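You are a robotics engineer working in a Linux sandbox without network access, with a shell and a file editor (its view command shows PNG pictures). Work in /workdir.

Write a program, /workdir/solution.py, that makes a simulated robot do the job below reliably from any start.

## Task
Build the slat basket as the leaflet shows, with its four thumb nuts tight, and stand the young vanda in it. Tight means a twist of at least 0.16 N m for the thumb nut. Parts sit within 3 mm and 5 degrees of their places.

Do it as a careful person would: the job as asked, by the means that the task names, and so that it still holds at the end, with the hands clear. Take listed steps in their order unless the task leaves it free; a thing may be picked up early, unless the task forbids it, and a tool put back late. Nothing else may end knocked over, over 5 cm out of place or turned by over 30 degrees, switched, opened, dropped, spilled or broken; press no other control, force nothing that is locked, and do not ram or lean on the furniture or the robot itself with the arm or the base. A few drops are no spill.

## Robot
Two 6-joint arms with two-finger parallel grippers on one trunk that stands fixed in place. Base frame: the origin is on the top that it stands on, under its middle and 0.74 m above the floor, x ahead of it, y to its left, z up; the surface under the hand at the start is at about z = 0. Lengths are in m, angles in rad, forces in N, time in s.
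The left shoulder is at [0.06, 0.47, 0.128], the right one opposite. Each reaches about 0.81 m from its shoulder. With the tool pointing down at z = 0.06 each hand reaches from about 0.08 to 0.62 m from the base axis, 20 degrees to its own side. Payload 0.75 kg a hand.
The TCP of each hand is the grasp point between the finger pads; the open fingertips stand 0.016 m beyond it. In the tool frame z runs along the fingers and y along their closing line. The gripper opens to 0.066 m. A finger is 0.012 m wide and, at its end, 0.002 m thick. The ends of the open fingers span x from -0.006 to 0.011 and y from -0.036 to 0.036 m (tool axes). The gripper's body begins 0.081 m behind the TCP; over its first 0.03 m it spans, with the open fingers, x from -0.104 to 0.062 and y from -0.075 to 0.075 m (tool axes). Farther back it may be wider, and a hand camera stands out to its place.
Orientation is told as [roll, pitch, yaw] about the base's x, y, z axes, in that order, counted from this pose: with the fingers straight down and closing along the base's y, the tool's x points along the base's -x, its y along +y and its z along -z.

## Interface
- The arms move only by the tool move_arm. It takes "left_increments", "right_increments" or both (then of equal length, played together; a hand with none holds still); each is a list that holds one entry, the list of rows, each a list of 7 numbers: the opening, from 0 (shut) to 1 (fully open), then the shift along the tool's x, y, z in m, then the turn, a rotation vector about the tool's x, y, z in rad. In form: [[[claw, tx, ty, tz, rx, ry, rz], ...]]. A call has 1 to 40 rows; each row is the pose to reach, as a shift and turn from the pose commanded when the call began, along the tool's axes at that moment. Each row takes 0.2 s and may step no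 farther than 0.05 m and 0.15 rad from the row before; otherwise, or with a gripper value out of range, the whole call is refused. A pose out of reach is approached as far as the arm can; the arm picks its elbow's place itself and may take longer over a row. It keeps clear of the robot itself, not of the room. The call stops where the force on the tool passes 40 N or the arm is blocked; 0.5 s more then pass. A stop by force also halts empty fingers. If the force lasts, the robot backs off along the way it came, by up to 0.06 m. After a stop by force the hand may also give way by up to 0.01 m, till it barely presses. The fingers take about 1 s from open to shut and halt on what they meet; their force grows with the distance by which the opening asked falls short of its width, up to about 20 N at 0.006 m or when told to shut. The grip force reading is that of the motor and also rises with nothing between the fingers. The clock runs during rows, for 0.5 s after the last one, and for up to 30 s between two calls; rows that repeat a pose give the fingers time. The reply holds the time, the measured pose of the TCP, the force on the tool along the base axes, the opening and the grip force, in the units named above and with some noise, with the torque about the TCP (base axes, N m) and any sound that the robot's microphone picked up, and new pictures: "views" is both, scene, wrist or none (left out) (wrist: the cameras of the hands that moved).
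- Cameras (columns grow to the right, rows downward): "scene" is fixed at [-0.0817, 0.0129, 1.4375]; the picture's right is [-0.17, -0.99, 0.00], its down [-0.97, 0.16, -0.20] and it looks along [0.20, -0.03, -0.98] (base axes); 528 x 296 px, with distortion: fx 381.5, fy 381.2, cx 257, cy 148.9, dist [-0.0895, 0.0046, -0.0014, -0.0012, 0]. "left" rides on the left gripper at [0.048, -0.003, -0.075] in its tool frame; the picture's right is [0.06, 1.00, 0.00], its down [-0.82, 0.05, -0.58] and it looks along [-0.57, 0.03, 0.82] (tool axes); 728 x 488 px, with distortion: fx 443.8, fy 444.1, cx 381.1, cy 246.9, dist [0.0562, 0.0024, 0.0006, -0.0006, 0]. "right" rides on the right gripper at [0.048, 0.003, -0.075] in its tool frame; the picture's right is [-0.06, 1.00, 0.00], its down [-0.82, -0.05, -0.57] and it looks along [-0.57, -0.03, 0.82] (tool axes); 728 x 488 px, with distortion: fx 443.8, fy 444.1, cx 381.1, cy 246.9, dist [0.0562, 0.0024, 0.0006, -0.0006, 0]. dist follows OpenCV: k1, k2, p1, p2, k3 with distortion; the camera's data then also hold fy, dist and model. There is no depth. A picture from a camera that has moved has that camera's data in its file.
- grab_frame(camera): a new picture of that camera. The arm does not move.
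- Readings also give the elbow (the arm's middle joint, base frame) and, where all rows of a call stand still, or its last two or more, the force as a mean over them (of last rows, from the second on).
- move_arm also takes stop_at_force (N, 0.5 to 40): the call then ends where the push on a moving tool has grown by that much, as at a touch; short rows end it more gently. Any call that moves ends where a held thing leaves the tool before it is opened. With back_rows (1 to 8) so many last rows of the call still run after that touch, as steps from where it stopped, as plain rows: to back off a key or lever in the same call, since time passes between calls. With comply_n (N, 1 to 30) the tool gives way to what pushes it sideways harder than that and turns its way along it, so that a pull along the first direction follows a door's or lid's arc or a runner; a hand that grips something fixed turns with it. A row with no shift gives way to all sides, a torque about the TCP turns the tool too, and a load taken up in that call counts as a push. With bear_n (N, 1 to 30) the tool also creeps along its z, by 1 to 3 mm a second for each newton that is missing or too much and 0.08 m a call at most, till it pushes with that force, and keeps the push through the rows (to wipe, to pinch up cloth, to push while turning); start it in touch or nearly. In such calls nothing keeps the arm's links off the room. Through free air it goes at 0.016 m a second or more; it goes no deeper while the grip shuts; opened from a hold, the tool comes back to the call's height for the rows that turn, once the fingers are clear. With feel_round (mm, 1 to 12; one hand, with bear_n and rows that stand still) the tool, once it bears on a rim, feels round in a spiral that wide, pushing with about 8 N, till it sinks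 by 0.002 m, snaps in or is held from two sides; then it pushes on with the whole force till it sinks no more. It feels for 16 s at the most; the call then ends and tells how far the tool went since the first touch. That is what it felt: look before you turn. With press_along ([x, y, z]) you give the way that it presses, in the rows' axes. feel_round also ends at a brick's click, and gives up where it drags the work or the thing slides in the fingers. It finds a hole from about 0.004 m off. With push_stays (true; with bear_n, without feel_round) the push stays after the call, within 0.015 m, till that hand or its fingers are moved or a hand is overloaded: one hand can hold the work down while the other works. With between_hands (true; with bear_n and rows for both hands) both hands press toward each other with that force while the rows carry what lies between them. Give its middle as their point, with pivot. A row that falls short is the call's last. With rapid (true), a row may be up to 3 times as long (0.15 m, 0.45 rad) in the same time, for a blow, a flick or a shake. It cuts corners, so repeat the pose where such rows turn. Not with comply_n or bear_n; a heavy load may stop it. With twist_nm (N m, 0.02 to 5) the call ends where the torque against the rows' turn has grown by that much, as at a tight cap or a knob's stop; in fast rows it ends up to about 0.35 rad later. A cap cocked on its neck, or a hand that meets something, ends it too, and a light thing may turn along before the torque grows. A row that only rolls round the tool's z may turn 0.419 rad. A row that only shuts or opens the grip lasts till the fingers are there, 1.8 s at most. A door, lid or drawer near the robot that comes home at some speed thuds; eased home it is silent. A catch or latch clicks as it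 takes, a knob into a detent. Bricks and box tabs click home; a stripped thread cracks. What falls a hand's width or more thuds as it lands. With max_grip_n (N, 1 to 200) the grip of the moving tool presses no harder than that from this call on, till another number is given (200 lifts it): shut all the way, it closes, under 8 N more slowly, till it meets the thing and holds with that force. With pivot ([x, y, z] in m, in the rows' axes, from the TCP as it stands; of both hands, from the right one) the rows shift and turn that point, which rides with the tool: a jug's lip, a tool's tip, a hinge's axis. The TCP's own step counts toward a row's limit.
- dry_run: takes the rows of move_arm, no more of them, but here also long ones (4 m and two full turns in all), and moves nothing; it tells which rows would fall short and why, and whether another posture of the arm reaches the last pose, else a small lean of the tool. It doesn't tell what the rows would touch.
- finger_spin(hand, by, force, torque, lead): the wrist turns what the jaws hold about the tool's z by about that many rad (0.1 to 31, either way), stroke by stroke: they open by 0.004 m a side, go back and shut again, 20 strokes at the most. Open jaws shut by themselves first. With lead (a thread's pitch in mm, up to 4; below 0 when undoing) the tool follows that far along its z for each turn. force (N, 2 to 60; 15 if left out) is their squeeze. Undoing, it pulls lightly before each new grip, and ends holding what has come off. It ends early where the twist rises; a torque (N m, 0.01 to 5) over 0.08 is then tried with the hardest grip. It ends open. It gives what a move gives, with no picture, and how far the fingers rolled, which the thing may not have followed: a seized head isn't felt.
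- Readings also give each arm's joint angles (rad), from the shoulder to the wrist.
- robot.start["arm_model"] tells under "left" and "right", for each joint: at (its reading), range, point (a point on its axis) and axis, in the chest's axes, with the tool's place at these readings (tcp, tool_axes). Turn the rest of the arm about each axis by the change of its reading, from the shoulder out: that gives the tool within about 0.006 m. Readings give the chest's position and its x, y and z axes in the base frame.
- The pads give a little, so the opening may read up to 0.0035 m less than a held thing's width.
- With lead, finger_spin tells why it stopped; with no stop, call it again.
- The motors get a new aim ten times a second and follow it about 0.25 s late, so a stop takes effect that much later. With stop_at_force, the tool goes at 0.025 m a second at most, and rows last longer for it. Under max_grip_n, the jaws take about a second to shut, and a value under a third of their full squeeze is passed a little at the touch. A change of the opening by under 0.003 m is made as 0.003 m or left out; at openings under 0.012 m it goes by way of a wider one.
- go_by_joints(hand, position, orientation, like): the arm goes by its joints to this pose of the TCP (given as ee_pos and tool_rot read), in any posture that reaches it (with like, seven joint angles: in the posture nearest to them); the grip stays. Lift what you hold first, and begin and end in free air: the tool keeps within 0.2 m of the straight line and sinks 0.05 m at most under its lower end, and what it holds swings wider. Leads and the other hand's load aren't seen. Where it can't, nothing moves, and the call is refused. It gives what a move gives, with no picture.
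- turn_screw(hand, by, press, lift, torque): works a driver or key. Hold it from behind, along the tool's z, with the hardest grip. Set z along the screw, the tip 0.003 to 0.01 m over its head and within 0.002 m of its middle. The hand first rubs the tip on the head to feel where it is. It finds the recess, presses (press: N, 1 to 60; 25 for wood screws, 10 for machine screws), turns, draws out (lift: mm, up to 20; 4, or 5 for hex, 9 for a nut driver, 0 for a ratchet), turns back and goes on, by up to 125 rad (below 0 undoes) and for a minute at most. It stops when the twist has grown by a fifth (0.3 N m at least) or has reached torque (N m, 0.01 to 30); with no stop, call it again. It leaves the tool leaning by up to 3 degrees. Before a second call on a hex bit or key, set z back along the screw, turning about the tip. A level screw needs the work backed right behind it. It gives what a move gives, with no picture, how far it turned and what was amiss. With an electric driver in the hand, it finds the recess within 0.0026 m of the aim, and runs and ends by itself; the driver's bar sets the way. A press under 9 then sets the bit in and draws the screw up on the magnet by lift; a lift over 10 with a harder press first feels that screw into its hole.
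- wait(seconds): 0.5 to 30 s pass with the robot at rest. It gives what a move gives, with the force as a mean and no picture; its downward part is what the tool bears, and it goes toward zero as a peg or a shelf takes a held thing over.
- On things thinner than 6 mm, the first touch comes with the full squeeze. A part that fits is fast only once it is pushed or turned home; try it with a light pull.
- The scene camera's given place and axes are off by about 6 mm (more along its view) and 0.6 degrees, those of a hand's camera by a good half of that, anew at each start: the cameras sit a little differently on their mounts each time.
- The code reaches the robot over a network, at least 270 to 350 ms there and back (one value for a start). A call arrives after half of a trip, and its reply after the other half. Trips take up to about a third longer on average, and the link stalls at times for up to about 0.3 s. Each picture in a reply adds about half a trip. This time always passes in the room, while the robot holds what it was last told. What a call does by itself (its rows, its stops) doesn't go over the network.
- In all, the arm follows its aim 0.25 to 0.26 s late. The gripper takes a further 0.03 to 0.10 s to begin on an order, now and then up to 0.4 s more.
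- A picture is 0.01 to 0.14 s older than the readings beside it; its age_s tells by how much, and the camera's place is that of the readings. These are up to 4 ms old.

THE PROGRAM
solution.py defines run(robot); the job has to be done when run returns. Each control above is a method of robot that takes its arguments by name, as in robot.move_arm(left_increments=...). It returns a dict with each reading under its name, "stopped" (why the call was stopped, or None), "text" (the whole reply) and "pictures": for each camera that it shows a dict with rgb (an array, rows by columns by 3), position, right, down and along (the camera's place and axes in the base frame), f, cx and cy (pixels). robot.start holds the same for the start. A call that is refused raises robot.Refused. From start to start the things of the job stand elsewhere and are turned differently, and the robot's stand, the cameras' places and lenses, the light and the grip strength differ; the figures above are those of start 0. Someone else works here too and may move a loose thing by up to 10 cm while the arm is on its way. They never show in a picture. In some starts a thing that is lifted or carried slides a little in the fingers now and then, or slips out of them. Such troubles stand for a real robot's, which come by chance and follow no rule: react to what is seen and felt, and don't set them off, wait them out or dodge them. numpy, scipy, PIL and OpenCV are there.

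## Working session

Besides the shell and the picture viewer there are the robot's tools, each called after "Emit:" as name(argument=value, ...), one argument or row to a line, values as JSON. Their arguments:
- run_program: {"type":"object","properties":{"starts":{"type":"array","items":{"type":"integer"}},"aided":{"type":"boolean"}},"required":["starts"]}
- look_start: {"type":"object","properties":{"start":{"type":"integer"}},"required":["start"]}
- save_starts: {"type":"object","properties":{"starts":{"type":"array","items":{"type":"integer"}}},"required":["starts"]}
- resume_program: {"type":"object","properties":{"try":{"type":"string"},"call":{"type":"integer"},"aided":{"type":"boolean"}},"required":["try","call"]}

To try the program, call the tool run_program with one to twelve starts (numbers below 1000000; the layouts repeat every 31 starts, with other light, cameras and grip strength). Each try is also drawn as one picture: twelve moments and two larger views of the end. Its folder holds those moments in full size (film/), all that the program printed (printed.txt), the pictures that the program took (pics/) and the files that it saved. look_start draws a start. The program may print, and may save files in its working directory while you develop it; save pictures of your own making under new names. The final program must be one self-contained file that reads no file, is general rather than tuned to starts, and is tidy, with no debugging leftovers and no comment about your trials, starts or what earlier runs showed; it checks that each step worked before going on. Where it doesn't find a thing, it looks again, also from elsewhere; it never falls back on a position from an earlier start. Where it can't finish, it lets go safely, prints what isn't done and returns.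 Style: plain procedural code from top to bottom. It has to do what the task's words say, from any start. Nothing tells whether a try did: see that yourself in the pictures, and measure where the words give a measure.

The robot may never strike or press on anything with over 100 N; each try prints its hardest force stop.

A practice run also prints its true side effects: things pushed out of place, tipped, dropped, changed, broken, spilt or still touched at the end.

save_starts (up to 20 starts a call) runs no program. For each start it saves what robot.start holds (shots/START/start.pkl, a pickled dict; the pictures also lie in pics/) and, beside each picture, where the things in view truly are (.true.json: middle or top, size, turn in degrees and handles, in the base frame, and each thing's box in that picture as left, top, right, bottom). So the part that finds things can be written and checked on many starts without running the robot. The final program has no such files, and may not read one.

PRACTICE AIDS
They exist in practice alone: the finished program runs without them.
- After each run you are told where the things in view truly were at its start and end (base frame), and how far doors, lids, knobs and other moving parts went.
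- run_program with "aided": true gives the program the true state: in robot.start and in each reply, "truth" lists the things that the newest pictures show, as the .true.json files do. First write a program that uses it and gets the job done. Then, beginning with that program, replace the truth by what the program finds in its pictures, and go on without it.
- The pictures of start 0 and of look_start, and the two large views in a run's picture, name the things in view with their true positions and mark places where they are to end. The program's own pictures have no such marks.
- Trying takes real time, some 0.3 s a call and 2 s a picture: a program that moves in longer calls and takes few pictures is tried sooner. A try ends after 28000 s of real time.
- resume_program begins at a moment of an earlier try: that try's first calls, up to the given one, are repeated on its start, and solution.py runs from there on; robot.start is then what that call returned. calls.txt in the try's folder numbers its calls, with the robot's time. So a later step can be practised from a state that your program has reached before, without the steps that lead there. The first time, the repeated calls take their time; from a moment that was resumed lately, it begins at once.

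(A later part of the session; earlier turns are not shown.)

```bash
cd /workdir; cat dev/m_find.py; cat dev/m_look.py
```

```text
from m_move import *

# ---------------------------------------------------------------- finding loose things by their holes

TABLE_CORNER, TABLE_CELLS = np.array([-.12, -.68]), (840, 1360)    # a top view with 1 mm cells


def top_pixels(view, camera, z):
    rows, columns = TABLE_CELLS
    x, y = np.meshgrid(np.arange(3.5, rows, 8), np.arange(3.5, columns, 8), indexing='ij')
    points = np.dstack([x / 1000 + TABLE_CORNER[0], y / 1000 + TABLE_CORNER[1], np.full(x.shape, z)])
    seen = carry(inverse(camera), points)
    pixels = np.where((seen[..., 2:] > .3 * norm(seen)[..., None]) & (norm(seen)[..., None] < 2 * camera[2, 3]), project(view, seen), -1e4)
    return cv2.resize(pixels.astype(np.float32), (columns, rows))


def table_grey(job, views):
    x, y = np.mgrid[.05:.46:.008, -.45:.45:.008]
    colours = []
    for view in views:
        pixels = project(view, carry(inverse(camera_of(job, view)), np.dstack([x, y, 0 * x])))
        colours.append(sample(view.rgb, pixels)[in_sight(view, pixels)])
    return np.median(np.vstack(colours), 0)


def on_table(job, points, margin):
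    """Which points lie that far from the robot's feet and not behind the leaflet's edge."""
    points = np.c_[points[:, :2], np.full(len(points), .01)]
    inner, balls = carry(inverse(job.room), points), np.vstack([FIXTURES, job.leaflet_balls])
    before = (inner[:, 0] < job.leaflet[0] + .02 - margin) | (np.abs(inner[:, 1] - job.leaflet[1]) > LEAFLET_HALF_WIDTH - .02 + margin)
    return (norm(points[:, None] - balls[:, :3]) > balls[:, 3] - .01 + 1.5 * margin).all(1) & before


def patch(x_range, y_range):
    x, y = np.meshgrid(np.arange(*x_range, .03), np.arange(*y_range, .03))
    return np.c_[x.ravel(), y.ravel(), np.full(x.size, .01)]


def table_cells(job):
    cells = patch((-.08, .7), (-.63, .64))
    inner = carry(inverse(job.room), cells)
    reach = np.min([norm(cells[:, :2] - at[:2]) for at in SHOULDER.values()], 0)
    return cells[on_table(job, cells, .02) & (reach < .66) & (np.abs(inner[:, 1]) < ROOM_HALF_WIDTH - .05) & (inner[:, 0] < .28) & (np.abs(inner[:, :2]).max(1) > .08)]


def holes_in(view, camera):
    """Pixels of spots that are darker than all round them and about as large as the parts' holes."""
    pixels = top_pixels(view, camera, .01)
    free = cv2.erode(cv2.remap((~view.masked).astype(np.uint8), pixels, None, cv2.INTER_NEAREST), np.ones((11, 11), np.uint8))
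    x, y, w, h = cv2.boundingRect(free)
    if min(w, h) < 20:
        return np.zeros((0, 2))
    pixels, free = pixels[y:y + h, x:x + w], free[y:y + h, x:x + w]
    light = cv2.GaussianBlur(np.log(sample(view.rgb[..., 0].astype(np.float32), pixels) + 12), (0, 0), 1)
    around = [np.roll(light, (round(5 * np.cos(a)), round(5 * np.sin(a))), (0, 1)) for a in np.arange(12) * np.pi / 6]
    depth = cv2.GaussianBlur((np.min(around, 0) + np.mean(around, 0)) / 2 - light, (0, 0), 1)
    rows, columns = np.nonzero((depth == cv2.dilate(depth, np.ones((9, 9), np.uint8))) & (depth > .09) & (np.min(around, 0) - light > .07) & (free > 0))
    found = []
    for k in np.argsort(-depth[rows, columns])[:40]:
        window = np.s_[max(rows[k] - 3, 0):rows[k] + 4, max(columns[k] - 3, 0):columns[k] + 4]
        weight = np.maximum(depth[window] - .3 * depth[rows[k], columns[k]], 0)
        found.append((pixels[window] * weight[..., None]).sum((0, 1)) / weight.sum())
    return np.reshape(found, (-1, 2))


def colour_kind(job, view, T, points):
    """What the colour at these points of a body is like: pale wood or brass, dark wood, or no colour at all."""
    pixels = project(view, carry(T, points))
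    pixels = pixels[in_sight(view, pixels, 1)]
    if len(pixels) < 4:
        return None
    red, green, blue = np.median(sample(view.rgb, pixels), 0) / job.grey[view.side] + .02
    if red - blue < .17 * red:
        return 'plain'
    return 'pale' if green - blue > .4 * (red - blue) else 'dark'


BAR_MIDDLE = np.c_[np.r_[-.07, -.068, np.linspace(-.052, -.032, 8), np.linspace(.032, .052, 8), .068, .07], np.zeros(20)]
NUT_FACE = .007 * np.c_[np.cos(np.arange(12) * np.pi / 6), np.sin(np.arange(12) * np.pi / 6)]
FACES = {'pale': (BAR_MIDDLE, SLAT_TALL, ('pale',)), 'dark': (BAR_MIDDLE, SLAT_TALL, ('dark',)),
         'strap': (BAR_MIDDLE, STRAP_TALL, ('plain',)), 'nut': (NUT_FACE, NUT_TALL, ('plain', 'pale'))}


def looks_like(job, view, T, kind):
    points, z, colours = FACES[kind]
    return colour_kind(job, view, T, np.c_[points, np.full(len(points), z)]) in colours


def bar_from_hole(view, camera, hole, z):
    """The pose of the bar with this hole at one end whose long edges show best."""
    spot = on_plane(camera, pixel_rays(view, hole), z)
    poses = flat_pose(spot[0], spot[1], np.radians(np.arange(0, 360, 1.))) @ shift(x=PITCH)
    along = np.linspace(-.072, .072, 30)
    lines = [np.c_[along, np.full(30, sign * y), np.full(30, z)] for sign in (-1, 1) for y in (.006, .01)]
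    lines += [np.c_[np.full(30, x), along / 14, np.full(30, z)] for x in (-.073, -.078)]
    pixels = project(view, carry(inverse(camera) @ poses, np.vstack(lines)))
    colour, seen = sample(view.lab, pixels).reshape(360, 3, 2, 30, 3), in_sight(view, pixels).reshape(360, 3, 2, 30).all(2)
    contrast = np.sqrt(norm(colour[:, :, 0] - colour[:, :, 1])) * seen
    inner = np.sqrt(norm(colour[:, 0, 0] - colour[:, 1, 0])) * seen[:, 0] * seen[:, 1]
    score = ((contrast.sum(2) / (seen.sum(2) + 3)) @ [1, 1, .5] - inner.sum(1) / (seen[:, 0].sum(1) + 3)) * (seen[:, :2].sum((1, 2)) > 14)
    return poses[np.argmax(score)]


def body_spread(*sizes):
    return np.diag(sizes) ** 2.


def convincing(job, view, fit, kind):
    share, support = {'nut': (.6, .85), 'strap': (.3, .6)}.get(kind, (.22, .68))
    return bool(fit) and fit.support > support and fit.count > share * len(SHAPES[kind][0]) and looks_like(job, view, fit.T, kind)


def candidates(job, view, holes):
    """Slats, straps and nuts that fit the picture round these holes, best first."""
    camera, found = camera_of(job, view), []
    for hole in holes:
        spot = on_plane(camera, pixel_rays(view, hole), NUT_TALL)
        colour = colour_kind(job, view, inverse(camera), spot + np.c_[.8 * NUT_FACE, np.zeros(12)])
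        for kind in [kind for kind, face in FACES.items() if colour in face[2]]:
            T = flat_pose(spot[0], spot[1], 0) if kind == 'nut' else bar_from_hole(view, camera, hole, FACES[kind][1])
            fit = fit_edges(view, SHAPES[kind], inverse(camera) @ T, body_spread(.002, .002, .002, .01, .01, .03), reach=5)
            if convincing(job, view, fit, kind) and abs((camera @ fit.T)[2, 3]) < .008:
                found.append((kind, fit))
    kept = []
    for kind, fit in sorted(found, key=lambda item: -item[1].support * item[1].count):
        if not any(overlap(camera @ fit.T, kind, camera @ other.T, sort) for sort, other in kept):
            kept.append((kind, fit))
    return kept


def spine(T, kind):
    return carry(T, np.c_[np.linspace(-.065, .065, 14) * (kind != 'nut'), np.zeros((14, 2))])[:, :2]


def overlap(A, kind, B, sort):
    return norm(spine(A, kind)[:, None] - spine(B, sort)).min() < .013


def best_matches(image, pattern, count=4):
    """The poses at which a pattern, a function of the distances along and across, best matches a top view with 3 mm cells."""
    grid, yaws = np.dstack([*np.mgrid[-38:39, -38:39] * .003, np.zeros((77, 77))]), np.radians(np.arange(-90, 90, 4))
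    kernels = [pattern(*np.abs(np.moveaxis(carry(turn(2, -yaw), grid), -1, 0))[:2]) for yaw in yaws]
    scores, poses = np.array([cv2.filter2D(np.float32(image), -1, np.float32(kernel)) for kernel in kernels]), []
    for _ in range(count):
        k, row, column = np.unravel_index(np.argmax(scores), scores.shape)
        poses.append(flat_pose(*(TABLE_CORNER + np.array([row, column]) * .003 + .001), yaws[k]))
        scores[np.abs(wrap(yaws - yaws[k], np.pi)) < .3, max(row - 8, 0):row + 9, max(column - 8, 0):column + 9] = -1e9
    return poses


def base_pattern(x, y):
    wood = ((x < .075) & (np.abs(y - PITCH) < .009)) | ((x < .037) & (y < .075))
    return np.where(wood, 1 + 2. * (x > .04), -.8 * ((x < .088) & (y < .088)))


def base_guesses(job, view):
    """The likeliest poses of the bare base, by matching its outline in a top view of the picture."""
    pixels = top_pixels(view, camera_of(job, view), .02)[1::3, 1::3]
    red, green, blue = np.moveaxis(sample(view.rgb, pixels) / job.grey[view.side], -1, 0)
    wooden = np.clip((red - blue) / (red + .02) / .15 - 1.3, -1, 1)
    return best_matches(np.where(green - blue > .35 * (red - blue), wooden, -1) * in_sight(view, pixels), base_pattern)


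def search_fit(view, shape, start, spread, tries, enough=.85, screens=(), favour=0.):
    """The best of several fits begun at poses scattered round start; the one begun at start itself is favoured."""
    best, score, scatter = None, 0., np.random.default_rng(0).multivariate_normal(np.zeros(6), spread, tries)
    for k in range(tries):
        fit = fit_edges(view, shape, start @ twist_pose(scatter[k] * (k > 0)), spread, screens, 16)
        fit = fit and fit_edges(view, shape, fit.T, spread, screens, 6)
        if fit and fit.support > score:
            best, score = fit, fit.support + favour * (k == 0)
        if best and best.support > enough:
            break
    return best


def find_base(job, view):
    for T in base_guesses(job, view)[:2]:
        fit = search_fit(view, BASE, inverse(camera_of(job, view)) @ T, body_spread(.004, .004, .012, .04, .04, .04), 25)
        if fit and fit.count > 300 and fit.support > .75:
            return fit
    return None


def facing_like(job, view, thing, fit):
    """The fit, turned about the vertical as far as the thing's symmetry allows, to match the thing's known yaw."""
    angle = yaw_of(pose_of(job, thing)) - yaw_of(camera_of(job, view) @ fit.T)
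    spin = turn(2, angle if thing.kind == 'nut' else angle - wrap(angle, np.pi))
    A = adjoint(inverse(spin))
    return Record(**{**vars(fit), 'T': fit.T @ spin, 'offset': A @ fit.offset, 'cover': A @ fit.cover @ A.T})


def inside_basket(job, T):
    return np.abs((inverse(pose_of(job, job.base)) @ T)[:2, 3]).max() < .072


def basket_shape(job):
    """The base with what has been put on it; these parts have some play and count less."""
    return joined([BASE] + [moved_shape(SHAPES[kind], seat, 2) for kind, seat in job.placed if kind != 'vanda'])


def note_things(job, view):
    """Enters the loose parts that the picture shows, and counts against those that it should show and doesn't."""
    (camera, motion), sightings, absent = camera_motion(job, view), [], []
    eye, screens = camera[:3, 3], [(basket_shape(job)[1], inverse(camera) @ pose_of(job, job.base))]
    for thing in loose_parts(job):
        T, _, _, spread = expected(job, camera, motion, thing)
        line = np.c_[spine(pose_of(job, thing), thing.kind), np.full(14, .01)]
        shown = in_sight(view, project(view, carry(inverse(camera), line)), 12) & (norm(line - eye) < 1.8 * eye[2])
        shown[shown] = ~blocked_sight(job, eye, line[shown], [thing])
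        if shown.mean() > .4:
            fit = fit_edges(view, SHAPES[thing.kind], T, 4 * spread + body_spread(.001, .001, .0005, .005, .005, .01), screens, reach=7)
            if convincing(job, view, fit, thing.kind) and (thing.kind == 'nut' or fit.matched[np.abs(fit.points[:, 0]) > .056].sum() > 14):
                sightings.append((thing, fit))
            elif shown.all():
                absent.append(thing)
    holes = holes_in(view, camera)
    spots = on_plane(camera, pixel_rays(view, holes), .012)
    known = np.vstack([np.full((1, 2), 9.)] + [spine(camera @ fit.T, thing.kind) for thing, fit in sightings])
    fresh = (norm(spots[:, None, :2] - known).min(1) > .014) & ~blocked_sight(job, eye, spots, loose_parts(job))
    for kind, fit in candidates(job, view, holes[fresh]):
        T = camera @ fit.T
        if on_table(job, spine(T, kind), 0.).all() and not inside_basket(job, T) and not any(overlap(T, kind, camera @ other.T, thing.kind) for thing, other in sightings):
            same = [thing for thing in job.things if thing.kind == kind and norm((pose_of(job, thing) - T)[:2, 3]) < .016]
            if same or not any(thing.seen > 2 and overlap(pose_of(job, thing), thing.kind, T, kind) and not thing.missed for thing in loose_parts(job)):
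                thing = same[0] if same else add_thing(job, kind, T)
                sightings.append((thing, facing_like(job, view, thing, fit)))
    learn(job, view, sightings)
    found = [thing for thing, _ in sightings]
    for thing in loose_parts(job):
        if not among(thing, found):
            thing.missed += among(thing, absent)
            covered = any(overlap(pose_of(job, thing), thing.kind, pose_of(job, other), other.kind) for other in found if other.kind != 'nut')
            if thing.missed > (thing.seen > 1) or covered:
                log('forget', thing.kind, thing.name, thing.seen, covered, pose_of(job, thing)[:2, 3] * 1000)  #D
                drop_thing(job, thing)
    return found


def loose_parts(job):
    return [thing for thing in job.things if thing.kind in FACES and not thing.stray]


def base_frame(job):
    return shift(*job.mean[job.base.slot][:2])


def find_leaflet(job, views):
    """The middle of the leaflet's lower edge, counted from the base: there the table gives way to a bright sheet; and how clear that is."""
    x, y = np.mgrid[.1:.3:.003, -.39:.39:.003]
    rise, count = 0, 0
    for view in views:
        pixels = project(view, carry(inverse(camera_of(job, view)) @ base_frame(job), np.dstack([x, y, 0 * x])))
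        light, seen = np.log(sample(view.lab[..., 0], pixels) + 5), in_sight(view, pixels)
        rise, count = rise + (seen[4:] & seen[:-4]) * (np.clip(light[4:] - light[:-4], 0, .1) / .05 - 1), count + (seen[4:] & seen[:-4])
    inside = np.abs(np.arange(-85, 86)[None] * .003) < LEAFLET_HALF_WIDTH
    score = cv2.filter2D(np.float32(rise / (count + .3)), -1, np.float32(2 * inside - 1) / inside.size) * (np.abs(y[0]) < .13)
    row, column = np.unravel_index(np.argmax(score), score.shape)
    log('leaflet', x[row + 2, 0] * 1000, y[0, column] * 1000, score.max(), np.sort(score.max(1))[-8], len(views))  #D
    return np.array([x[row + 2, 0], y[0, column]]), score.max()


# ---------------------------------------------------------------- finding the vanda by its green

def green_of(job, view):
    red, green, blue = np.moveaxis(cv2.GaussianBlur(view.rgb / job.grey[view.side], (0, 0), 1), -1, 0)
    return cv2.GaussianBlur(np.clip((green - np.maximum(red, blue)) / (green + .06) / .08 - 1.5, -1, 1).astype(np.float32), (0, 0), 2.8)


def green_votes(job, views, points):
    """For each point, how green the pictures are there, summed over those that show it."""
    votes = np.zeros(points.shape[:-1])
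    for view in views:
        if not hasattr(view, 'green'):
            view.green = green_of(job, view)
        seen = carry(inverse(camera_of(job, view)), points)
< truncated lines 277-334 >
...SECTION = {'pale': (.008, .007), 'dark': (.008, .007), 'strap': (.008, .00125), 'nut': (.0105, .006)}    # half width, half height


def odd_cells(job, views):
    """A top view of how much the pictures differ from the bare table, where nothing known stands."""
    odd, count = 0, 0
    for view in views:
        pixels = top_pixels(view, camera_of(job, view), .008)[1::3, 1::3]
        rgb, seen = sample(view.rgb, pixels), in_sight(view, pixels)
        odd, count = odd + seen * np.clip(norm(np.log((rgb + 12.) / (cv2.medianBlur(rgb, 21) + 12.))) / .2 - .5, 0, 1), count + seen
    free, balls, cells = np.zeros(odd.shape, np.uint8), room_balls(job), table_cells(job)
    for value, discs in ((1, np.c_[cells, np.full(len(cells), .04)]), (0, balls[balls[:, 2] < .04])):
        for x, y, _, radius in (discs - [*TABLE_CORNER, 0, -.003]) / .003:
            cv2.circle(free, (round(y), round(x)), round(radius), value, -1)
    return free * odd / (count + .3)


def fit_stray(job, view, kind, starts, spread, tries):
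    """The best fit of a part in any posture near these poses; None unless it is convincing."""
    back, middle = inverse(camera_of(job, view)), np.c_[.6 * FACES[kind][0], np.full(len(FACES[kind][0]), HALF_SECTION[kind][1])]
    screens = [(basket_shape(job)[1], back @ pose_of(job, job.base))]
    fits = filter(None, [search_fit(view, STRAY_SHAPES[kind], back @ T, spread, tries, screens=screens) for T in starts])
    fits = [fit for fit in fits if fit.count > .2 * len(STRAY_SHAPES[kind][0]) and colour_kind(job, view, fit.T, middle) in FACES[kind][2]]
    fit = max(fits, key=lambda fit: fit.support * fit.count ** .2, default=None)
    log('   stray fit', *(fit and (fit.count, fit.support, (inverse(back) @ fit.T)[:3, 3] * 1000, (inverse(back) @ fit.T)[:3, 2] * 100) or ()))  #D
    return fit if fit and fit.support > (.72 if kind == 'nut' else .62) else None


def grounded(job, view, fit, kind):
    """The fitted pose; one that nearly touches the table is slid along the line of sight till it does."""
    camera = camera_of(job, view)
    T = camera @ fit.T
    low, sight = carry(T, STRAY_SHAPES[kind][0][:, :3])[:, 2].min(), carry(T, fit.points).mean(0) - camera[:3, 3]
    return shift(*-sight * low / sight[2] * (low < .0105)) @ T


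def meet_stray(job, views, kind):
    """Enters a part that these pictures show lying on its side or propped on another."""
    wide, tall = HALF_SECTION[kind]
    length, found = .01 if kind == 'nut' else .075, []
    lies = np.array([shift(z=wide) @ turn(0, -np.pi / 2 - .11 * (kind == 'strap')) @ shift(z=-tall), shift(z=.007)])
    for guess in best_matches(odd_cells(job, views), lambda x, y: 1.3 * ((x < length) & (y < .007)) - .3 * ((x < length + .012) & (y < .024))):
        line = np.c_[spine(guess, kind), np.full(14, .008)]
        seen = [carry(inverse(camera_of(job, view)), line) for view in views]
        shown = [in_sight(view, project(view, points)).mean() - norm(points).mean() for view, points in zip(views, seen)]
        for view in [views[k] for k in np.argsort(shown)[-2:]]:
            fit = fit_stray(job, view, kind, (both_ways(guess)[:, None] @ lies).reshape(-1, 4, 4), body_spread(.004, .003, .003, .08, .05, .05), 6)
            found += [(fit.support, grounded(job, view, fit, kind))] if fit else []
    found = [(support, T) for support, T in found if not any(thing.kind == kind and norm((pose_of(job, thing) - T)[:3, 3]) < .012 for thing in job.things)]
    if found:
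        add_thing(job, kind, max(found, key=lambda item: item[0])[1], stray=True)
from m_find import *

# ---------------------------------------------------------------- looking about

KIT = {'pale': 8, 'dark': 4, 'strap': 2, 'nut': 4, 'vanda': 1}


def free_hand(job, arm):
    """Gets the other arm out of the way."""
    if not other_arm(job, arm).load:
        park(job, other_arm(job, arm))


def shown_points(job, arm, poses, points, farthest):
    cameras = poses @ camera_mount(arm.side, job.mean[ARM_SLOT[arm.side]])
    seen = carry(inverse(cameras), points)
    return in_sight(job.open_view[arm.side], project(arm.view, seen), 22) & (norm(seen) < farthest) & (seen[..., 2] > .05)


def look_at(job, arm, points, distance, weights=None, leans=(-.55, .1), unlike=(), least=.3, floor=0., haste=.05, bearing=None):
    """Takes a picture from where the open hand's camera shows most of the points; tells which those are."""
    weights, count = np.full(len(points), 1 / len(points)) if weights is None else weights, 900
    yaws = job.dice.uniform(-np.pi, np.pi, count) if bearing is None else bearing + np.pi * np.arange(count) + job.dice.uniform(-.3, .3, count)
    poses = hand_pose(0., 0., 0., yaws, job.dice.uniform(*leans, count), job.dice.uniform(-.25, .25, count))
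    ray = pixel_rays(arm.view, arm.view.centre * job.dice.uniform([.9, .4], [1.1, 1.1], (count, 2)))
    aim = np.einsum('nij,nj->ni', poses[:, :3, :3], carry(MOUNT[arm.side], distance * ray / norm(ray)[:, None]))
    near = weights * np.exp(-np.maximum(norm(points[:, :2] - SHOULDER[arm.side][:2]), .55) / .05)
    poses[:, :3, 3] = points[job.dice.choice(len(points), count, p=near / near.sum())] - aim
    q = joints_for(job, arm.side, poses)
    poses, q = poses[joint_room(q) > .1], q[joint_room(q) > .1]
    shown = shown_points(job, arm, poses, points, 1.4 * distance)
    alike = sum(np.exp(-norm(poses[:, :3, 0] - T[:3, 0]) ** 2) + np.exp(-norm((poses[:, :3, 3] - T[:3, 3]) / .12) ** 2) for T in unlike)
    score = shown @ weights - .4 * alike - haste * np.abs(q - arm.q) @ [2, 2, 2, 1, 1, 1]
    balls, solids = room_balls(job), hand_solids(FULL_OPEN)
    for k in np.argsort(-score):
        if shown[k] @ weights > least and clearance(job, arm.side, q[k], solids, balls, floor)[0] > TRAVEL_GAP:
            free_hand(job, arm)
            if travel(job, arm, q[k], True, floor, FULL_OPEN):
                return shown[k]
    return None


def base_looks(job, arm, points, distance, count, bearing=None):
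    """Pictures of the points from different sides, till that many show the base; gives those with their fits."""
    poses, views, fits = [], [], []
    while len(fits) < count and len(poses) < len(fits) + 3:
        if look_at(job, arm, points, distance, leans=(-.5, .3), unlike=poses, floor=ABOVE_ALL, bearing=bearing) is None:
            break
        poses, views = poses + [tool_pose(job, arm)], views + [arm.view]
        learn_mount(job, arm.view)
        job.grey[arm.side] = table_grey(job, views)
        hide_fingers(job, arm.view)
        fit = find_base(job, arm.view)
        log('base look', arm.side, *(fit and (fit.count, fit.support, (camera_of(job, arm.view) @ fit.T)[:3, 3] * 1000) or ()))  #D
        picture('base', overlay(arm.view, fit) if fit else arm.view.rgb)  #D
        fits += [(arm.view, fit)] * bool(fit)
    return fits


def meet_base(job):
    """Finds the base where both arms reach, gauges the arms on it and finds the leaflet; till then the hands keep short of the room's back."""
    for arm in 2 * list(job.arms.values()):
        for view, fit in base_looks(job, arm, patch((.2, .51), (-.27, .28)), .48, 1, 0.):
            job.things = []
            job.base = add_thing(job, 'base', camera_of(job, view) @ fit.T)
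            job.room = shift(x=-.1) @ base_frame(job)
            left, right = [base_looks(job, each, carry(pose_of(job, job.base), BASE[0][::9, :3]), .38, 3) for each in job.arms.values()]
            if left and right:
                prior = job.cover.copy()
                for _ in range(3):
                    job.cover = prior.copy()
                    for seen, found in left + right:
                        learn(job, seen, [(job.base, facing_like(job, seen, job.base, found))])
                log('base', job.mean[job.base.slot] * 1000, *[np.degrees(job.mean[ARM_SLOT[s]][:6]) for s in SIDES])  #D
                meet_leaflet(job, [view] + [seen for seen, _ in left + right])
                return True
    return False


def meet_leaflet(job, views):
    for arm in 2 * list(job.arms.values()):
        job.leaflet, clearness = find_leaflet(job, views)
        if clearness > .5:
            break
        if look_at(job, arm, carry(base_frame(job), patch((.1, .3), (-.27, .28))), .48, floor=ABOVE_ALL, bearing=0.) is not None:
            views.append(arm.view)
    job.room = base_frame(job)
    job.leaflet_balls = leaflet_balls(job.room @ shift(*job.leaflet))


def missing(job):
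    """The kinds of which fewer have been found than the job still needs."""
    return [kind for kind, count in KIT.items() if sum(thing.kind == kind for thing in job.things) + sum(sort == kind for sort, _ in job.placed) < count]


def survey(job, rounds=3):
    """Looks over the whole table, and again from elsewhere while something is missing."""
    cells, views = table_cells(job), []
    need = np.ones(len(cells))
    for again in range(rounds):
        for arm in sorted(job.arms.values(), key=lambda arm: arm.parked):
            own = norm(cells[:, :2] - SHOULDER[arm.side][:2]) < norm(cells[:, :2] - SHOULDER[other_arm(job, arm).side][:2]) + .05
            for _ in range(8):
                shown = look_at(job, arm, cells, .44, (need + 1e-6) * own / 100, least=.14, floor=ABOVE_ALL, haste=.012)
                if shown is None:
                    break
                need[shown] *= .12
                views.append(arm.view)
                note_things(job, arm.view)
                if again and not missing(job):
                    return True
        for kind in missing(job):
            if kind == 'vanda':
                meet_vanda(job, views)
            elif job.surveyed and views:
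                meet_stray(job, views, kind)
        log('survey', len(views), [(kind, [thing.seen for thing in job.things if thing.kind == kind]) for kind in KIT])  #D
        job.surveyed = True
        if not missing(job):
            return True
        need = np.sqrt(need)
    return False


def look_round(job, place, radius=.13):
    """Pictures of the table round a place, from several sides, till nothing is missing."""
    cells, arm, poses, views = table_cells(job), nearest_arm(job, place), [], []
    cells = cells[norm(cells[:, :2] - place) < radius]
    weights = np.exp(-(norm(cells[:, :2] - place) / radius) ** 2)
    while len(views) < 3 and len(cells) and missing(job):
        shown = look_at(job, arm, cells, .33, weights / weights.sum(), unlike=poses, least=.15, floor=ABOVE_ALL * ('vanda' in missing(job)))
        if shown is None:
            break
        weights[shown] *= .4
        poses, views = poses + [tool_pose(job, arm)], views + [arm.view]
        note_things(job, arm.view)
    log('look round', place * 1000, len(views), missing(job))  #D
    return views


def nearest_arm(job, place):
    return min(job.arms.values(), key=lambda arm: norm(SHOULDER[arm.side][:2] - place[:2]))


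def gauge_vanda(job, T, floor=0.):
    """The vanda's pose from close pictures round T, two of them slanting under its leaves; None if it isn't there."""
    arm, poses, views = nearest_arm(job, T[:3, 3]), [], []
    for bearing in (yaw_of(T) - .85, yaw_of(T) + .85, None, None, None):
        leans, points = (-.4, .3) if bearing is None else (.25, .6), carry(T, BALLS['vanda'][:, :3])
        if len(views) < 3 and look_at(job, arm, points, .28, leans=leans, unlike=poses, least=.6, floor=floor, haste=.02, bearing=bearing) is not None:
            poses, views = poses + [tool_pose(job, arm)], views + [arm.view]
            if inside_basket(job, T):
                locate_basket(job, arm.view, [(VANDA_BOXES, inverse(camera_of(job, arm.view)) @ T)], .001)
    T, green = fit_vanda(job, views, T, .012)
    if green < .6 * len(views):
        others = [fit_vanda(job, views, T, .03, True), find_vanda(job, views)]
        T, green = max((T, green + .1 * len(views)), *others, key=lambda fit: fit[1])
    T = centre_stem(job, views, T)
    log('gauge vanda', len(views), green, T[:3, 3] * 1000, np.degrees(yaw_of(T)), T[:3, 2] * 100)  #D
    for k, view in enumerate(views):  #D
        picture(f'vanda{k}', spots_on(view, carry(inverse(camera_of(job, view)) @ T, VANDA)))  #D
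    return T if len(views) > 1 and green > .5 * len(views) else None


def spots_on(view, points):  #D
    im = view.rgb.copy()  #D
    for p in project(view, points):  #D
        cv2.circle(im, (int(p[0] * 16), int(p[1] * 16)), 24, (0, 255, 255), -1, cv2.LINE_AA, 4)  #D
    return im  #D


def meet_vanda(job, views):
    """Enters the vanda, if these pictures show it, or if it stands in the basket where it was last."""
    inside = 'vanda' in job.last_place and inside_basket(job, shift(*job.last_place['vanda']))
    T = gauge_vanda(job, pose_of(job, job.base) @ shift(z=FLOOR_TOP), ABOVE_ALL) if inside else None
    if T is None and views:
        T, green = find_vanda(job, views)
        T = gauge_vanda(job, T, ABOVE_ALL) if green > .5 else None
    if T is not None:
        job.things = [thing for thing in job.things if thing is job.base or thing.seen > 2 or norm((pose_of(job, thing) - T)[:2, 3]) > .07]
        add_thing(job, 'vanda', T, stray=True)


def locate_basket(job, view, screens=(), doubt=.004):
    """Fits the basket as built so far, searching about as far as doubt; tells how well the picture agrees, None if it shows too little."""
    T, _, _, spread = expected(job, *camera_motion(job, view), job.base)
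    spread = 4 * spread + body_spread(doubt, doubt, .0003, .002, .002, 7 * doubt)
    fit = search_fit(view, basket_shape(job), T, spread, int(3000 * doubt), .9 if screens else .72, screens, .04)
    log('basket fit', *(fit and (fit.count, fit.support, pose_twist(inverse(T) @ fit.T) * 1000) or ()))  #D
    if not fit or fit.count < 100:
        return None
    if fit.support > .62:
        picture('basket', overlay(view, fit))  #D
        learn(job, view, [(job.base, facing_like(job, view, job.base, fit))])
    return fit.support


def overlay(view, fit):  #D
    im, px = view.rgb.copy(), project(view, carry(fit.T, fit.points))  #D
    for p, m in zip(px, fit.matched):  #D
        cv2.circle(im, (int(p[0] * 16), int(p[1] * 16)), 20, (0, 255, 255) if m else (255, 0, 255), -1, cv2.LINE_AA, 4)  #D
    return im  #D


def base_may_have_moved(job, by):
    job.cover[job.base.slot, job.base.slot] += np.diag([by, by, 8 * by]) ** 2
    job.base_known = False


def check_basket(job, arm, focus=None, unlike=()):
    """Looks at the basket till it has been fitted."""
    poses = list(unlike)
    for doubt in (.004, .012, .03, .06):
        points = carry(pose_of(job, job.base), BASE[0][::12, :3] if focus is None else np.vstack([BASE[0][::24, :3], focus]))
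        if look_at(job, arm, points, .27 + 2 * doubt, unlike=poses, leans=(-.55, .2), haste=.12) is None:
            break
        poses.append(tool_pose(job, arm))
        job.base_known = (locate_basket(job, arm.view, doubt=doubt) or 0) > .62
        if job.base_known:
            return True
    return False
```

```bash
cd /workdir; cat tmp/v1.py; cat tmp/ed.py; ls runs/035_start102 | head -30; grep -n "survey\|forget" runs/035_start102/dbg.txt | head -40
```

```text
import sys,pickle,glob; sys.path.insert(0,'/workdir/dev')
from m_job import *
from sheet import sheet
def views_of(run,job,a,b):
    out=[]
    with open(f'/workdir/runs/{run}/log.pkl','rb') as f:
        for k in range(b+1):
            n,kw,r=pickle.load(f)
            if k>=a:
                for s in SIDES:
                    if s in r.get('pictures',{}): v=hand_view(job,r,s); v.call=k; out.append(v)
    return out
def job_of(run,pat='p0'): return pickle.load(open(sorted(glob.glob(f'/workdir/runs/{run}/job_*_{pat}.pkl'))[0],'rb'))
if __name__=='__main__':
    run='033_start55'; job=job_of(run); V=views_of(run,job,14,27)
    true=flat_pose(.555,-.411,np.radians(-9)); ims=[];lab=[]
    for v in V:
        g=green_votes(job,[v],carry(true,VANDA)); print(v.call,v.side,np.count_nonzero(g),g.sum())
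        if np.count_nonzero(g): ims.append(spots_on(v,carry(inverse(camera_of(job,v))@true,VANDA))); lab.append(str(v.call))
    sheet(ims[-6:],3,'/workdir/tmp/a.png',labels=lab[-6:],scale=.6)
    S=[v for v in V if v.call<=24]
    T=find_vanda(job,S); print(T[:3,2:].T*1000)
    print(fit_vanda(job,S,true)[1],fit_vanda(job,S,T,.02)[1])
def sub(f,a,b):
    s=open(f).read(); assert s.count(a)==1,(f,a,s.count(a)); open(f,'w').write(s.replace(a,b))
def between(f,a,b,new):
    s=open(f).read(); i=s.index(a); j=s.index(b,i) if b else len(s); open(f,'w').write(s[:i]+new+s[j:])
F,L,P,N,J,M,R,PL,E,SH=['/workdir/dev/m_%s.py'%n for n in 'find look part nut job move rods plan est shape'.split()]
calls.txt
dbg.txt
dbg_0005_base.jpg
dbg_0006_base.jpg
dbg_0007_base.jpg
dbg_0008_base.jpg
dbg_0011_base.jpg
dbg_0012_base.jpg
dbg_0014_base.jpg
dbg_0029_vanda0.jpg
dbg_0029_vanda1.jpg
dbg_0029_vanda2.jpg
dbg_0052_stray.jpg
dbg_0064_TOPPLED.jpg
dbg_0082_stray.jpg
dbg_0097_RIGHTED.jpg
dbg_0112_TOPPLED.jpg
dbg_0117_stray.jpg
dbg_0131_RIGHTED.jpg
film
film.png
job_0039_p0.pkl
log.pkl
pics
printed.txt
solution.py
10:18 77s forget strap 4 1 True [ 181.5 -181. ]
11:19 81s forget pale 13 1 False [ 182.8 -181.7]
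12:22 98s forget strap 16 1 True [190.4 314.2]
13:23 104s forget pale 18 1 True [400.4 146.4]
14:24 109s forget pale 20 1 True [194.2 319.4]
17:29 132s survey 9 [('pale', [5, 4, 5, 3]), ('dark', [5, 2, 2, 3]), ('strap', [4, 5, 3, 2, 1]), ('nut', [3, 5, 4, 4]), ('vanda', [0])]
18:33 150s forget strap 21 2 True [403.2 137.3]
19:33 150s forget strap 22 1 True [192.3 317.8]
20:34 155s forget pale 26 1 True [400.5 145. ]
29:34 155s survey 13 [('pale', [7, 4, 7, 4, 1, 1]), ('dark', [6, 3, 4, 4]), ('strap', [6, 6, 4, 1]), ('nut', [5, 6, 6, 6]), ('vanda', [0])]
30:38 174s forget pale 2 4 True [ 436.9 -229.5]
31:39 179s forget pale 24 1 False [ 182.8 -183. ]
32:39 179s forget strap 28 1 True [ 437.5 -230.1]
41:39 179s survey 17 [('pale', [9, 9, 5, 3, 1]), ('dark', [8, 4, 5, 4]), ('strap', [8, 8, 5, 2]), ('nut', [5, 8, 7, 8]), ('vanda', [0])]
55:66 252s forget nut 33 1 False [102.  -40.4]
88:113 390s forget strap 27 2 True [403.6 144.3]
```

```bash
cd /workdir; cat dev/m_part.py
```

```text
from m_look import *

# ---------------------------------------------------------------- grips and what they cost

GRIP_WIDTH = {'pale': .016, 'dark': .016, 'strap': .016, 'nut': .0225, 'vanda': .013}
OPENING = {'pale': .029, 'dark': .029, 'strap': .029, 'nut': .0355, 'vanda': .04}
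HOLES = np.array([[-PITCH, 0, 0], [PITCH, 0, 0]])
HOVER = .045
NUT_IN_HAND = np.array([.0015, 0, .019])
STROKE = .83           # how far the hand can roll to either side of a strap without meeting the hoop


def tip_height(lean):
    """The height of the TCP at which the leaning fingers just reach the table."""
    return FINGERTIP * np.cos(lean) + np.maximum(.0085 * np.sin(lean), -.002 * np.sin(lean))


def grips_for(kind, seating=True):
    """TCP poses in the part's frame, the camera looking along it, and what each costs; not all of them will do for seating it."""
    leans = np.array([0, -.1, .1, -.2, .2, -.3, .3, -.42, .45, -.55, .6])
    if kind == 'vanda':
        lean = np.arange(-.75, .91, .15)
        return hand_pose(0., 0., .138, 0., lean) @ shift(x=-.002), 2 * np.abs(lean)
    if kind == 'nut':
        lean = leans[:1 if seating else None]
        return hand_pose(NUT_IN_HAND[0], 0., .0025 + tip_height(lean), 0., lean), 3 * np.abs(lean)
    offset, lean = (a.ravel() for a in np.meshgrid([.024, .034, .01, -.01, -.03, .046, -.048, .064, -.068], leans - .05))
    grips = hand_pose(-offset, 0., .003 * (kind != 'strap') + tip_height(lean), 0., lean)
    cost = 3 * np.abs(lean + .05) + np.tile([0, .6, 1, 1.2, 2, 2, 3, 7, 7], len(leans))
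    if not seating:
        swayed = [shift(z=.002) @ grips[::2] @ shift(z=FINGERTIP) @ turn(0, sway) @ shift(z=-FINGERTIP) for sway in (-.16, .16) if kind != 'strap']
        return np.vstack([grips, *swayed]), np.concatenate([cost] + [cost[::2] + 2] * len(swayed))
    holes = carry(inverse(grips @ MOUNT['left']), HOLES + [0, 0, FACES[kind][1]])
    shown = (np.abs(holes[..., 1]) < .5 * holes[..., 2]) & [True, kind != 'strap']
    keep = shown.any(1) & (np.abs(offset) < .04)
    return grips[keep], (cost + ~shown @ [.8, .4])[keep]


def toppled(job, thing):
    return pose_of(job, thing)[2, 2] < .6


def tilted_nut(angle):
    """The pose of a nut that touches the table, tilted that far from upright."""
    T = turn(1, angle) @ shift(z=-NUT_DISC)
    return shift(z=-carry(T, WHOLE_NUT[0][:, :3])[:, 2].min()) @ T


def moving_grips(job, thing):
    """Grips for moving a part on the table, their costs, and the pose over its new place in which it is let go.
    One on its side is set down on an edge, tipped so far that it falls onto its foot; a nut that is upside down is first stood on its rim."""
    if not toppled(job, thing):
        return *grips_for(thing.kind, False), np.eye(4)
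    if thing.kind == 'vanda':
        yaw, lean = (a.ravel() for a in np.meshgrid(np.arange(16) * np.pi / 16, [-1.2, -1.05, -.9, .9, 1.05, 1.2]))
        return hand_pose(0., 0., .075, yaw, lean) @ shift(x=-.002), np.abs(lean), np.eye(4)
    if pose_of(job, thing)[2, 2] < -.6:
        lean = np.array([.7, .62, .54, .46])
        return hand_pose(0., 0., NUT_DISC, 0., np.pi - lean) @ shift(-.0035, 0, .0015 - FINGERTIP), -lean, tilted_nut(1.77)
    wide, tall = HALF_SECTION[thing.kind]
    offsets = {'nut': [.0015], 'strap': [-.046, .046]}.get(thing.kind, [-.02, .02, -.046, .046])
    offset, yaw, lean = (a.ravel() for a in np.meshgrid(offsets, [0, np.pi], [0, -.15, .15, -.3, .3]))
    grips = shift(z=tall) @ turn(0, np.pi / 2) @ turn(2, yaw) @ hand_pose(offset, 0., .008 - wide + tip_height(lean), 0., lean)
    return grips, 4 * np.abs(lean) + 15 * np.abs(offset + .02), shift(y=wide) @ turn(0, -.75) @ shift(y=-wide)


def turns_of(kind):
    """The turns about the vertical that leave the part looking the same."""
    return turn(2, np.linspace(0, 2 * np.pi, 16 if kind == 'nut' else 2, endpoint=False))


def backed_off(kind, T):
    """Where the tool waits before it takes a part with the pose T, and after it has let go there."""
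    return T @ shift(z=-.09) if kind == 'vanda' else shift(z=HOVER) @ T


def drawn_back(rest):
    """Where the opened fingers go from a part set down tipped, so as to help it over."""
    return shift(0, *np.array([-.022, .004]) * rest[1, 2]) @ rest


def strain(job, arm, poses, lifts, opening, skip=(), gap=.002, more_balls=np.zeros((0, 4))):
    """What it costs to have the tool at each pose and at these heights over it; inf where it can't."""
    q = joints_for(job, arm.side, shift(z=np.array(lifts))[:, None] @ poses)
    room = joint_room(q).min(0)
    cost, able = np.full(len(poses), np.inf), room > .06
    if able.any():
        balls = np.vstack([room_balls(job, skip), more_balls])
        gaps = clearance(job, arm.side, q[:, able].reshape(-1, 6), hand_solids(opening), balls, -.01).reshape(len(lifts), -1).min(0)
        cost[able] = np.where(gaps > gap, 4 * np.maximum(.35 - room[able], 0) + 150 * np.maximum(.025 - own_room(q[:, able]).min(0), 0) + 100 * np.maximum(.008 - gaps, 0), np.inf)
    return cost + sum(3 * (np.abs(q - barred).max(-1).min(0) < .25) for barred in arm.barred)


def taking_costs(job, arm, T, kind, grips, skip=(), gap=.002):
    """Costs of the grips on a part at T, for each of its turns."""
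    poses = ((T @ turns_of(kind))[:, None] @ grips).reshape(-1, 4, 4)
    cost = strain(job, arm, poses, (0, HOVER / 2, HOVER), OPENING[kind], skip, gap)
    if kind == 'vanda':
        cost += strain(job, arm, backed_off(kind, poses), (0,), FULL_OPEN, skip)
    return cost.reshape(-1, len(grips))


def seating_costs(job, arm, seat, kind, grips):
    """Costs of the grips for bringing a part to its seat, for either way round, and how far short of the seat it is let go."""
    ways, opening = pose_of(job, job.base) @ both_ways(seat), GRIP_WIDTH[kind] + .008
    if kind == 'nut':
        costs = [strain(job, arm, way @ turn(2, np.linspace(-STROKE, STROKE, 7)) @ grips, (0, .026), opening, [job.base]).max() for way in ways]
        return (costs + (np.sign(seat[0, 3]) == [1, -1]))[:, None], np.zeros((2, 1))
    top = ROD_TOP + .02 - seat[2, 3]
    if kind == 'vanda':
        costs = taking_costs(job, arm, ways[0], kind, grips) + [strain(job, arm, way @ grips, (top,), opening) for way in ways]
        return costs, np.zeros(costs.shape)
    drops = np.array([0, .004, .008, .012] if seat[2, 3] < .05 else [0])
    costs = np.array([[strain(job, arm, way @ grips, np.linspace(drop, top, 5), opening, gap=.003 * (kind != 'strap')) + 100 * drop for way in ways] for drop in drops])
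    return costs.min(0), drops[costs.argmin(0)]


def doubt_of(thing):
    return 2 * thing.tries + 1.5 * (thing.seen < 2)


def plan_part(job, kind, seat):
    """The cheapest way to bring a part of this kind to its seat with one arm."""
    grips, extra = grips_for(kind)
    plans = []
    for arm in job.arms.values():
        seating, drops = seating_costs(job, arm, seat, kind, grips)
        nearer = norm(SHOULDER[arm.side] - job.room[:3, 3]) < norm(SHOULDER[other_arm(job, arm).side] - job.room[:3, 3])
        for thing in [thing for thing in job.things if thing.kind == kind and thing.tries < 3 and not toppled(job, thing) and np.isfinite(seating).any()]:
            cost = taking_costs(job, arm, pose_of(job, thing), kind, grips, [thing])[:, None] + seating + extra
            end, way, k = np.unravel_index(np.argmin(cost), cost.shape)
            handy = norm(SHOULDER[other_arm(job, arm).side] - pose_of(job, thing)[:3, 3]) < .56
            plans.append(Record(cost=cost[end, way, k] + .5 * nearer + .5 * handy + doubt_of(thing), arm=arm, thing=thing, end=turns_of(kind)[end],
                                grip=grips[k], rest=np.eye(4), seat=both_ways(seat)[way], drop=drops[way, k]))
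    return min([plan for plan in plans if np.isfinite(plan.cost)], key=lambda plan: plan.cost, default=None)


def plan_move(job, things, seat, later, shun=()):
    """One of the things, an arm that can take it and a free place for it, from where an arm can later bring it to the seat."""
    kind, takings, plans = things[0].kind, [], []
    (grips, extra), turns = grips_for(kind), turns_of(kind)
    seatings = [(arm, seating_costs(later, arm, seat, kind, grips)[0].min(0) + extra) for arm in job.arms.values()]
    for thing in things:
        loose, more, rest = moving_grips(job, thing)
        takings += [(taking_costs(job, arm, pose_of(job, thing), kind, loose, [thing]) + more + doubt_of(thing), arm, thing, loose, rest) for arm in job.arms.values()]
    takings = sorted([taking for taking in takings if np.isfinite(taking[0]).any()], key=lambda taking: taking[0].min())[:3]
    for spot in np.vstack([free_spots(job, kind, near, shun) for near in (None, pose_of(job, takings[0][2])[:2, 3])][::-1 if shun else 1]) if takings else []:
        onward = min([(taking_costs(later, arm, spot, kind, grips) + cost).min() for arm, cost in seatings if np.isfinite(cost).any()], default=np.inf)
        for cost, arm, thing, loose, rest in takings if np.isfinite(onward) else []:
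            cost = cost[:, None] + np.max([taking_costs(job, arm, spot, kind, T @ loose) for T in [rest] + [drawn_back(rest)] * bool(rest[1, 2])], 0) + onward
            end, way, k = np.unravel_index(np.argmin(cost), cost.shape)
            if np.isfinite(cost.min()):
                plans.append(Record(cost=cost.min(), arm=arm, thing=thing, end=turns[end], grip=loose[k], rest=rest, spot=spot @ turns[way]))
        if len(plans) > 12:
            break
    return min(plans, key=lambda plan: plan.cost, default=None)


def free_spots(job, kind, near=None, shun=()):
    """Free places on the table, the roomiest first: near a given place, or else where both arms reach, and away from the things to shun."""
    x, y, yaw = (a.ravel() for a in np.mgrid[-.18:.19:.02, -.18:.19:.02, 0:np.pi:np.pi / (1 if kind == 'nut' else 8)])
    middle = np.array([.24, 0]) if near is None else near
    poses, balls = flat_pose(x + middle[0], y + middle[1], yaw), room_balls(job)
    balls = balls[(balls[:, 2] < .03) & (norm(balls[:, :2] - middle) < .4)]
    ends = carry(poses, HOLES * (.01 if kind == 'nut' else 1.15))
    gap = gap_to_segment(ends[:, 0], ends[:, 1], balls) - (.03 if kind == 'vanda' else .01)
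    flat = norm(ends[:, :, None, :2] - table_cells(job)[:, :2]).min(2).max(1) < .03
    reach = np.array([norm(poses[:, :2, 3] - at[:2]) for at in SHOULDER.values()])
    score = np.minimum(gap, .03) - .3 * np.maximum((reach.max(0) if near is None else reach.min(0)) - .52, 0) - .05 * np.hypot(x, y) * (near is not None)
    score -= sum(np.maximum(.24 - norm((poses - pose_of(job, thing))[:, :2, 3]), 0) for thing in shun) + np.maximum(.25 - reach.min(0), 0)
    order = np.argsort(job.dice.uniform(0, .004, len(x)) - score)
    return poses[order[((gap > .012) & flat & (poses[:, 0, 3] > .06))[order]][:80]]


# ---------------------------------------------------------------- taking a part and putting it down

def upside_down(job, view, nut):
    """Whether the picture shows the nut lying with the wide end of its bore up; then it is entered so."""
    flat = shift(*carry(pose_of(job, nut), [[0, 0, NUT_TALL / 2]])[0]) @ shift(z=-NUT_TALL / 2)
    narrow, wide = [search_fit(view, shape, inverse(camera_of(job, view)) @ flat, body_spread(.003, .003, .002, .01, .01, .01), 8) for shape in BORES]
    log('bore', narrow and narrow.support, wide and wide.support)  #D
    if not narrow or not wide or wide.support < max(narrow.support + .05, .8):
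        return False
    nut.stray, wide.T = True, wide.T @ shift(z=NUT_TALL) @ turn(1, np.pi)
    wide.points = WHOLE_NUT[0][:, :3]
    put_thing(job, nut, grounded(job, view, wide, 'nut'))
    return True


def sighted(job, view, thing):
    """Whether the picture shows the thing where it was; its place is brought up to date."""
    if thing.kind == 'vanda':
        green = green_votes(job, [view], carry(pose_of(job, thing), VANDA))
        log('vanda check', [(part.sum(), np.count_nonzero(part)) for part in np.split(green, [len(STEM)])])  #D
        picture('vandacheck', spots_on(view, carry(inverse(camera_of(job, view)) @ pose_of(job, thing), VANDA)))  #D
        return green[:len(STEM) if toppled(job, thing) else None].sum() > 0
    if thing.kind == 'nut' and upside_down(job, view, thing):
        return True
    if not thing.stray:
        return among(thing, note_things(job, view))
    starts = pose_of(job, thing) @ shift(z=NUT_TALL / 2) @ turn(1, [0, np.pi] if thing.kind == 'nut' and toppled(job, thing) else [0]) @ shift(z=-NUT_TALL / 2)
    fit = fit_stray(job, view, thing.kind, starts, body_spread(.003, .003, .003, .04, .03, .03), 14)
    if fit:
        picture('stray', overlay(view, fit))  #D
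        put_thing(job, thing, grounded(job, view, fit, thing.kind))
    return bool(fit)


def take(job, plan):
    """Grips the part and lifts it; the plan's end turns the part's frame to the one that its grip is given in."""
    arm, thing, kind = plan.arm, plan.thing, plan.thing.kind
    free_hand(job, arm)
    thing.tries += 1
    was = pose_of(job, thing)
    hover = joints_for(job, arm.side, backed_off(kind, was @ plan.end @ plan.grip))
    if not travel(job, arm, hover, True, opening=FULL_OPEN):
        set_opening(job, arm, OPENING[kind])
        if not travel(job, arm, hover, True):
            return False
    found = sighted(job, arm.view, thing)
    log('take', arm.side, kind, thing.name, found, pose_twist(inverse(was) @ pose_of(job, thing))[[0, 1, 5]] * 1000)  #D
    if not found:
        drop_thing(job, thing)
    if not found or pose_of(job, thing)[:3, 2] @ was[:3, 2] < .8:
        return False
    T, arm.opening = pose_of(job, thing) @ plan.end @ plan.grip, OPENING[kind]
    flat_strap = kind == 'strap' and not thing.stray
    if not np.isfinite(strain(job, arm, T[None], (0, HOVER / 2), arm.opening, [thing], 0.)[0]) or not lower_to(job, arm, shift(z=-.001 * flat_strap) @ T):
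        straight(job, arm, backed_off(kind, T))
        return False
    if flat_strap:
        relax(job, arm)
    set_opening(job, arm, 0.)
    width = 2 * HALF_SECTION[kind][1] if plan.rest[1, 2] else GRIP_WIDTH[kind]
    arm.load = Record(kind=kind, pose=inverse(tool_pose(job, arm)) @ pose_of(job, thing) @ plan.end, width=width, rest=plan.rest)
    arm.load.pose[1, 3] = inverse(plan.grip)[1, 3]
    log('gripped', arm.width * 1000)  #D
    drop_thing(job, thing)
    if abs(arm.width + .001 - width) > .003:
        let_go(job, arm)
        return False
    straight(job, arm, shift(z=HOVER) @ tool_pose(job, arm), look=True)
    return check_load(job, arm)


def lower_to(job, arm, T):
    """Comes down to T in three goes, so that the last starts close above it."""
    for lift in (.022, .008, 0):
        if not straight(job, arm, shift(z=lift) @ T, .012 if lift > .01 else .005, free=lift > 0, **{'stop_at_force': 22.} if arm.load and not lift else {}):
            return False
    log('lowered', (tool_pose(job, arm) - T)[:3, 3] * 1000)  #D
    return True


def let_go(job, arm, lift=0.):
    kind = arm.load.kind
    job.last_place[kind] = tool_pose(job, arm)[:2, 3]
    set_opening(job, arm, OPENING[kind] if kind == 'vanda' else min(arm.width + .01, FULL_OPEN))
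    arm.load = None
    straight(job, arm, shift(z=lift) @ tool_pose(job, arm) if lift else backed_off(kind, tool_pose(job, arm)), .02)


def still_held(job, arm):
    if arm.load and arm.width < arm.load.width - .0045:
        log('LOST', arm.load.kind, arm.width * 1000, tool_pose(job, arm)[:3, 3] * 1000)  #D
        job.last_place[arm.load.kind], arm.load = tool_pose(job, arm)[:2, 3], None
    return bool(arm.load)


def check_load(job, arm):
    """Measures how the held part sits in the fingers, from the hand's latest picture; it may have pivoted between them."""
    if not still_held(job, arm) or arm.load.kind == 'vanda' or arm.load.rest[2, 2] < 1:
        return bool(arm.load)
    mount, load, fits = camera_mount(arm.side, job.mean[ARM_SLOT[arm.side]]), arm.load, []
    spread = body_spread(.002, .001, .002, .004, .004, .004) if load.kind == 'nut' else body_spread(.003, .001, .002, .02, .04, .015)
    for pivot in (0,) if load.kind == 'nut' else (0, .12, -.12, .25, -.25, .4, -.4, .55, -.55, .7, -.7):
        start = shift(.003, 0, .011) @ turn(1, pivot) @ shift(-.003, 0, -.011) @ load.pose
        fits += filter(None, [search_fit(arm.view, SHAPES[load.kind], inverse(mount) @ start, spread, 6 if pivot else 14, .86)])
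        if fits and fits[-1].support > .8:
            break
    fit = max(fits, key=lambda fit: fit.support + .03 * (fit is fits[0]), default=None)
    log('held', *(fit and (fit.count, fit.support, pose_twist(inverse(load.pose) @ mount @ fit.T) * 1000, len(fits)) or ()))  #D
    fit and picture('held', overlay(arm.view, fit))  #D
    if not fit or fit.support < .62:
        return False
    load.pose = mount @ fit.T
    return True


def put_down(job, arm, spot):
    if not travel(job, arm, joints_for(job, arm.side, shift(z=.04) @ spot @ arm.load.rest @ inverse(arm.load.pose)), True):
        return False
    kind, known = arm.load.kind, check_load(job, arm)
    if not arm.load:
        return False
    lower_to(job, arm, spot @ arm.load.rest @ inverse(arm.load.pose))
    if arm.load.rest[1, 2]:
        set_opening(job, arm, arm.width + .007)
        straight(job, arm, spot @ drawn_back(arm.load.rest) @ inverse(arm.load.pose), .005, free=False)
    on_rim = arm.load.rest[2, 2] < 0
    let_go(job, arm)
    spot = gauge_vanda(job, spot) if kind == 'vanda' else spot @ tilted_nut(np.pi / 2) if on_rim else spot
    if known and spot is not None:
        add_thing(job, kind, spot, stray=kind == 'vanda' or on_rim).seen = 2
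    return True


def put_aside(job, arm):
    """Lays what the hand still holds on a free place nearby."""
    for _ in range(3):
        if still_held(job, arm):
            spots = free_spots(job, arm.load.kind, tool_pose(job, arm)[:2, 3])
            spots = (spots[:, None] @ turns_of(arm.load.kind)).reshape(-1, 4, 4)
            cost = strain(job, arm, spots @ arm.load.rest @ inverse(arm.load.pose), (.003, HOVER), OPENING[arm.load.kind]) + np.linspace(0, 2, len(spots))
            log('put aside', cost.min(), spots[np.argmin(cost), :2, 3] * 1000)  #D
            if np.isfinite(cost.min()):
                put_down(job, arm, spots[np.argmin(cost)])
    return not arm.load


def search(job, kind):
    """Looks for a missing part round its last place, and all over the table once no other of its kind is left."""
    views = look_round(job, job.last_place[kind]) if kind in job.last_place else []
    if kind == 'vanda':
        meet_vanda(job, views)
    elif kind in missing(job) and views:
        meet_stray(job, views, kind)
    if not any(thing.kind == kind for thing in job.things):
        survey(job)


def move_part(job, things, seat, later, shun=()):
    """Lays one of the things where it is better to take; false if there is no way to."""
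    plan = plan_move(job, things, seat, later, shun) if things else None
    log('move', plan and (plan.arm.side, plan.thing.kind, plan.thing.name, plan.cost, plan.spot[:2, 3] * 1000, plan.grip[:3, 3] * 1000, plan.grip[:3, 2]))  #D
    if plan and take(job, plan):
        put_down(job, plan.arm, plan.spot)
    return bool(plan)
```

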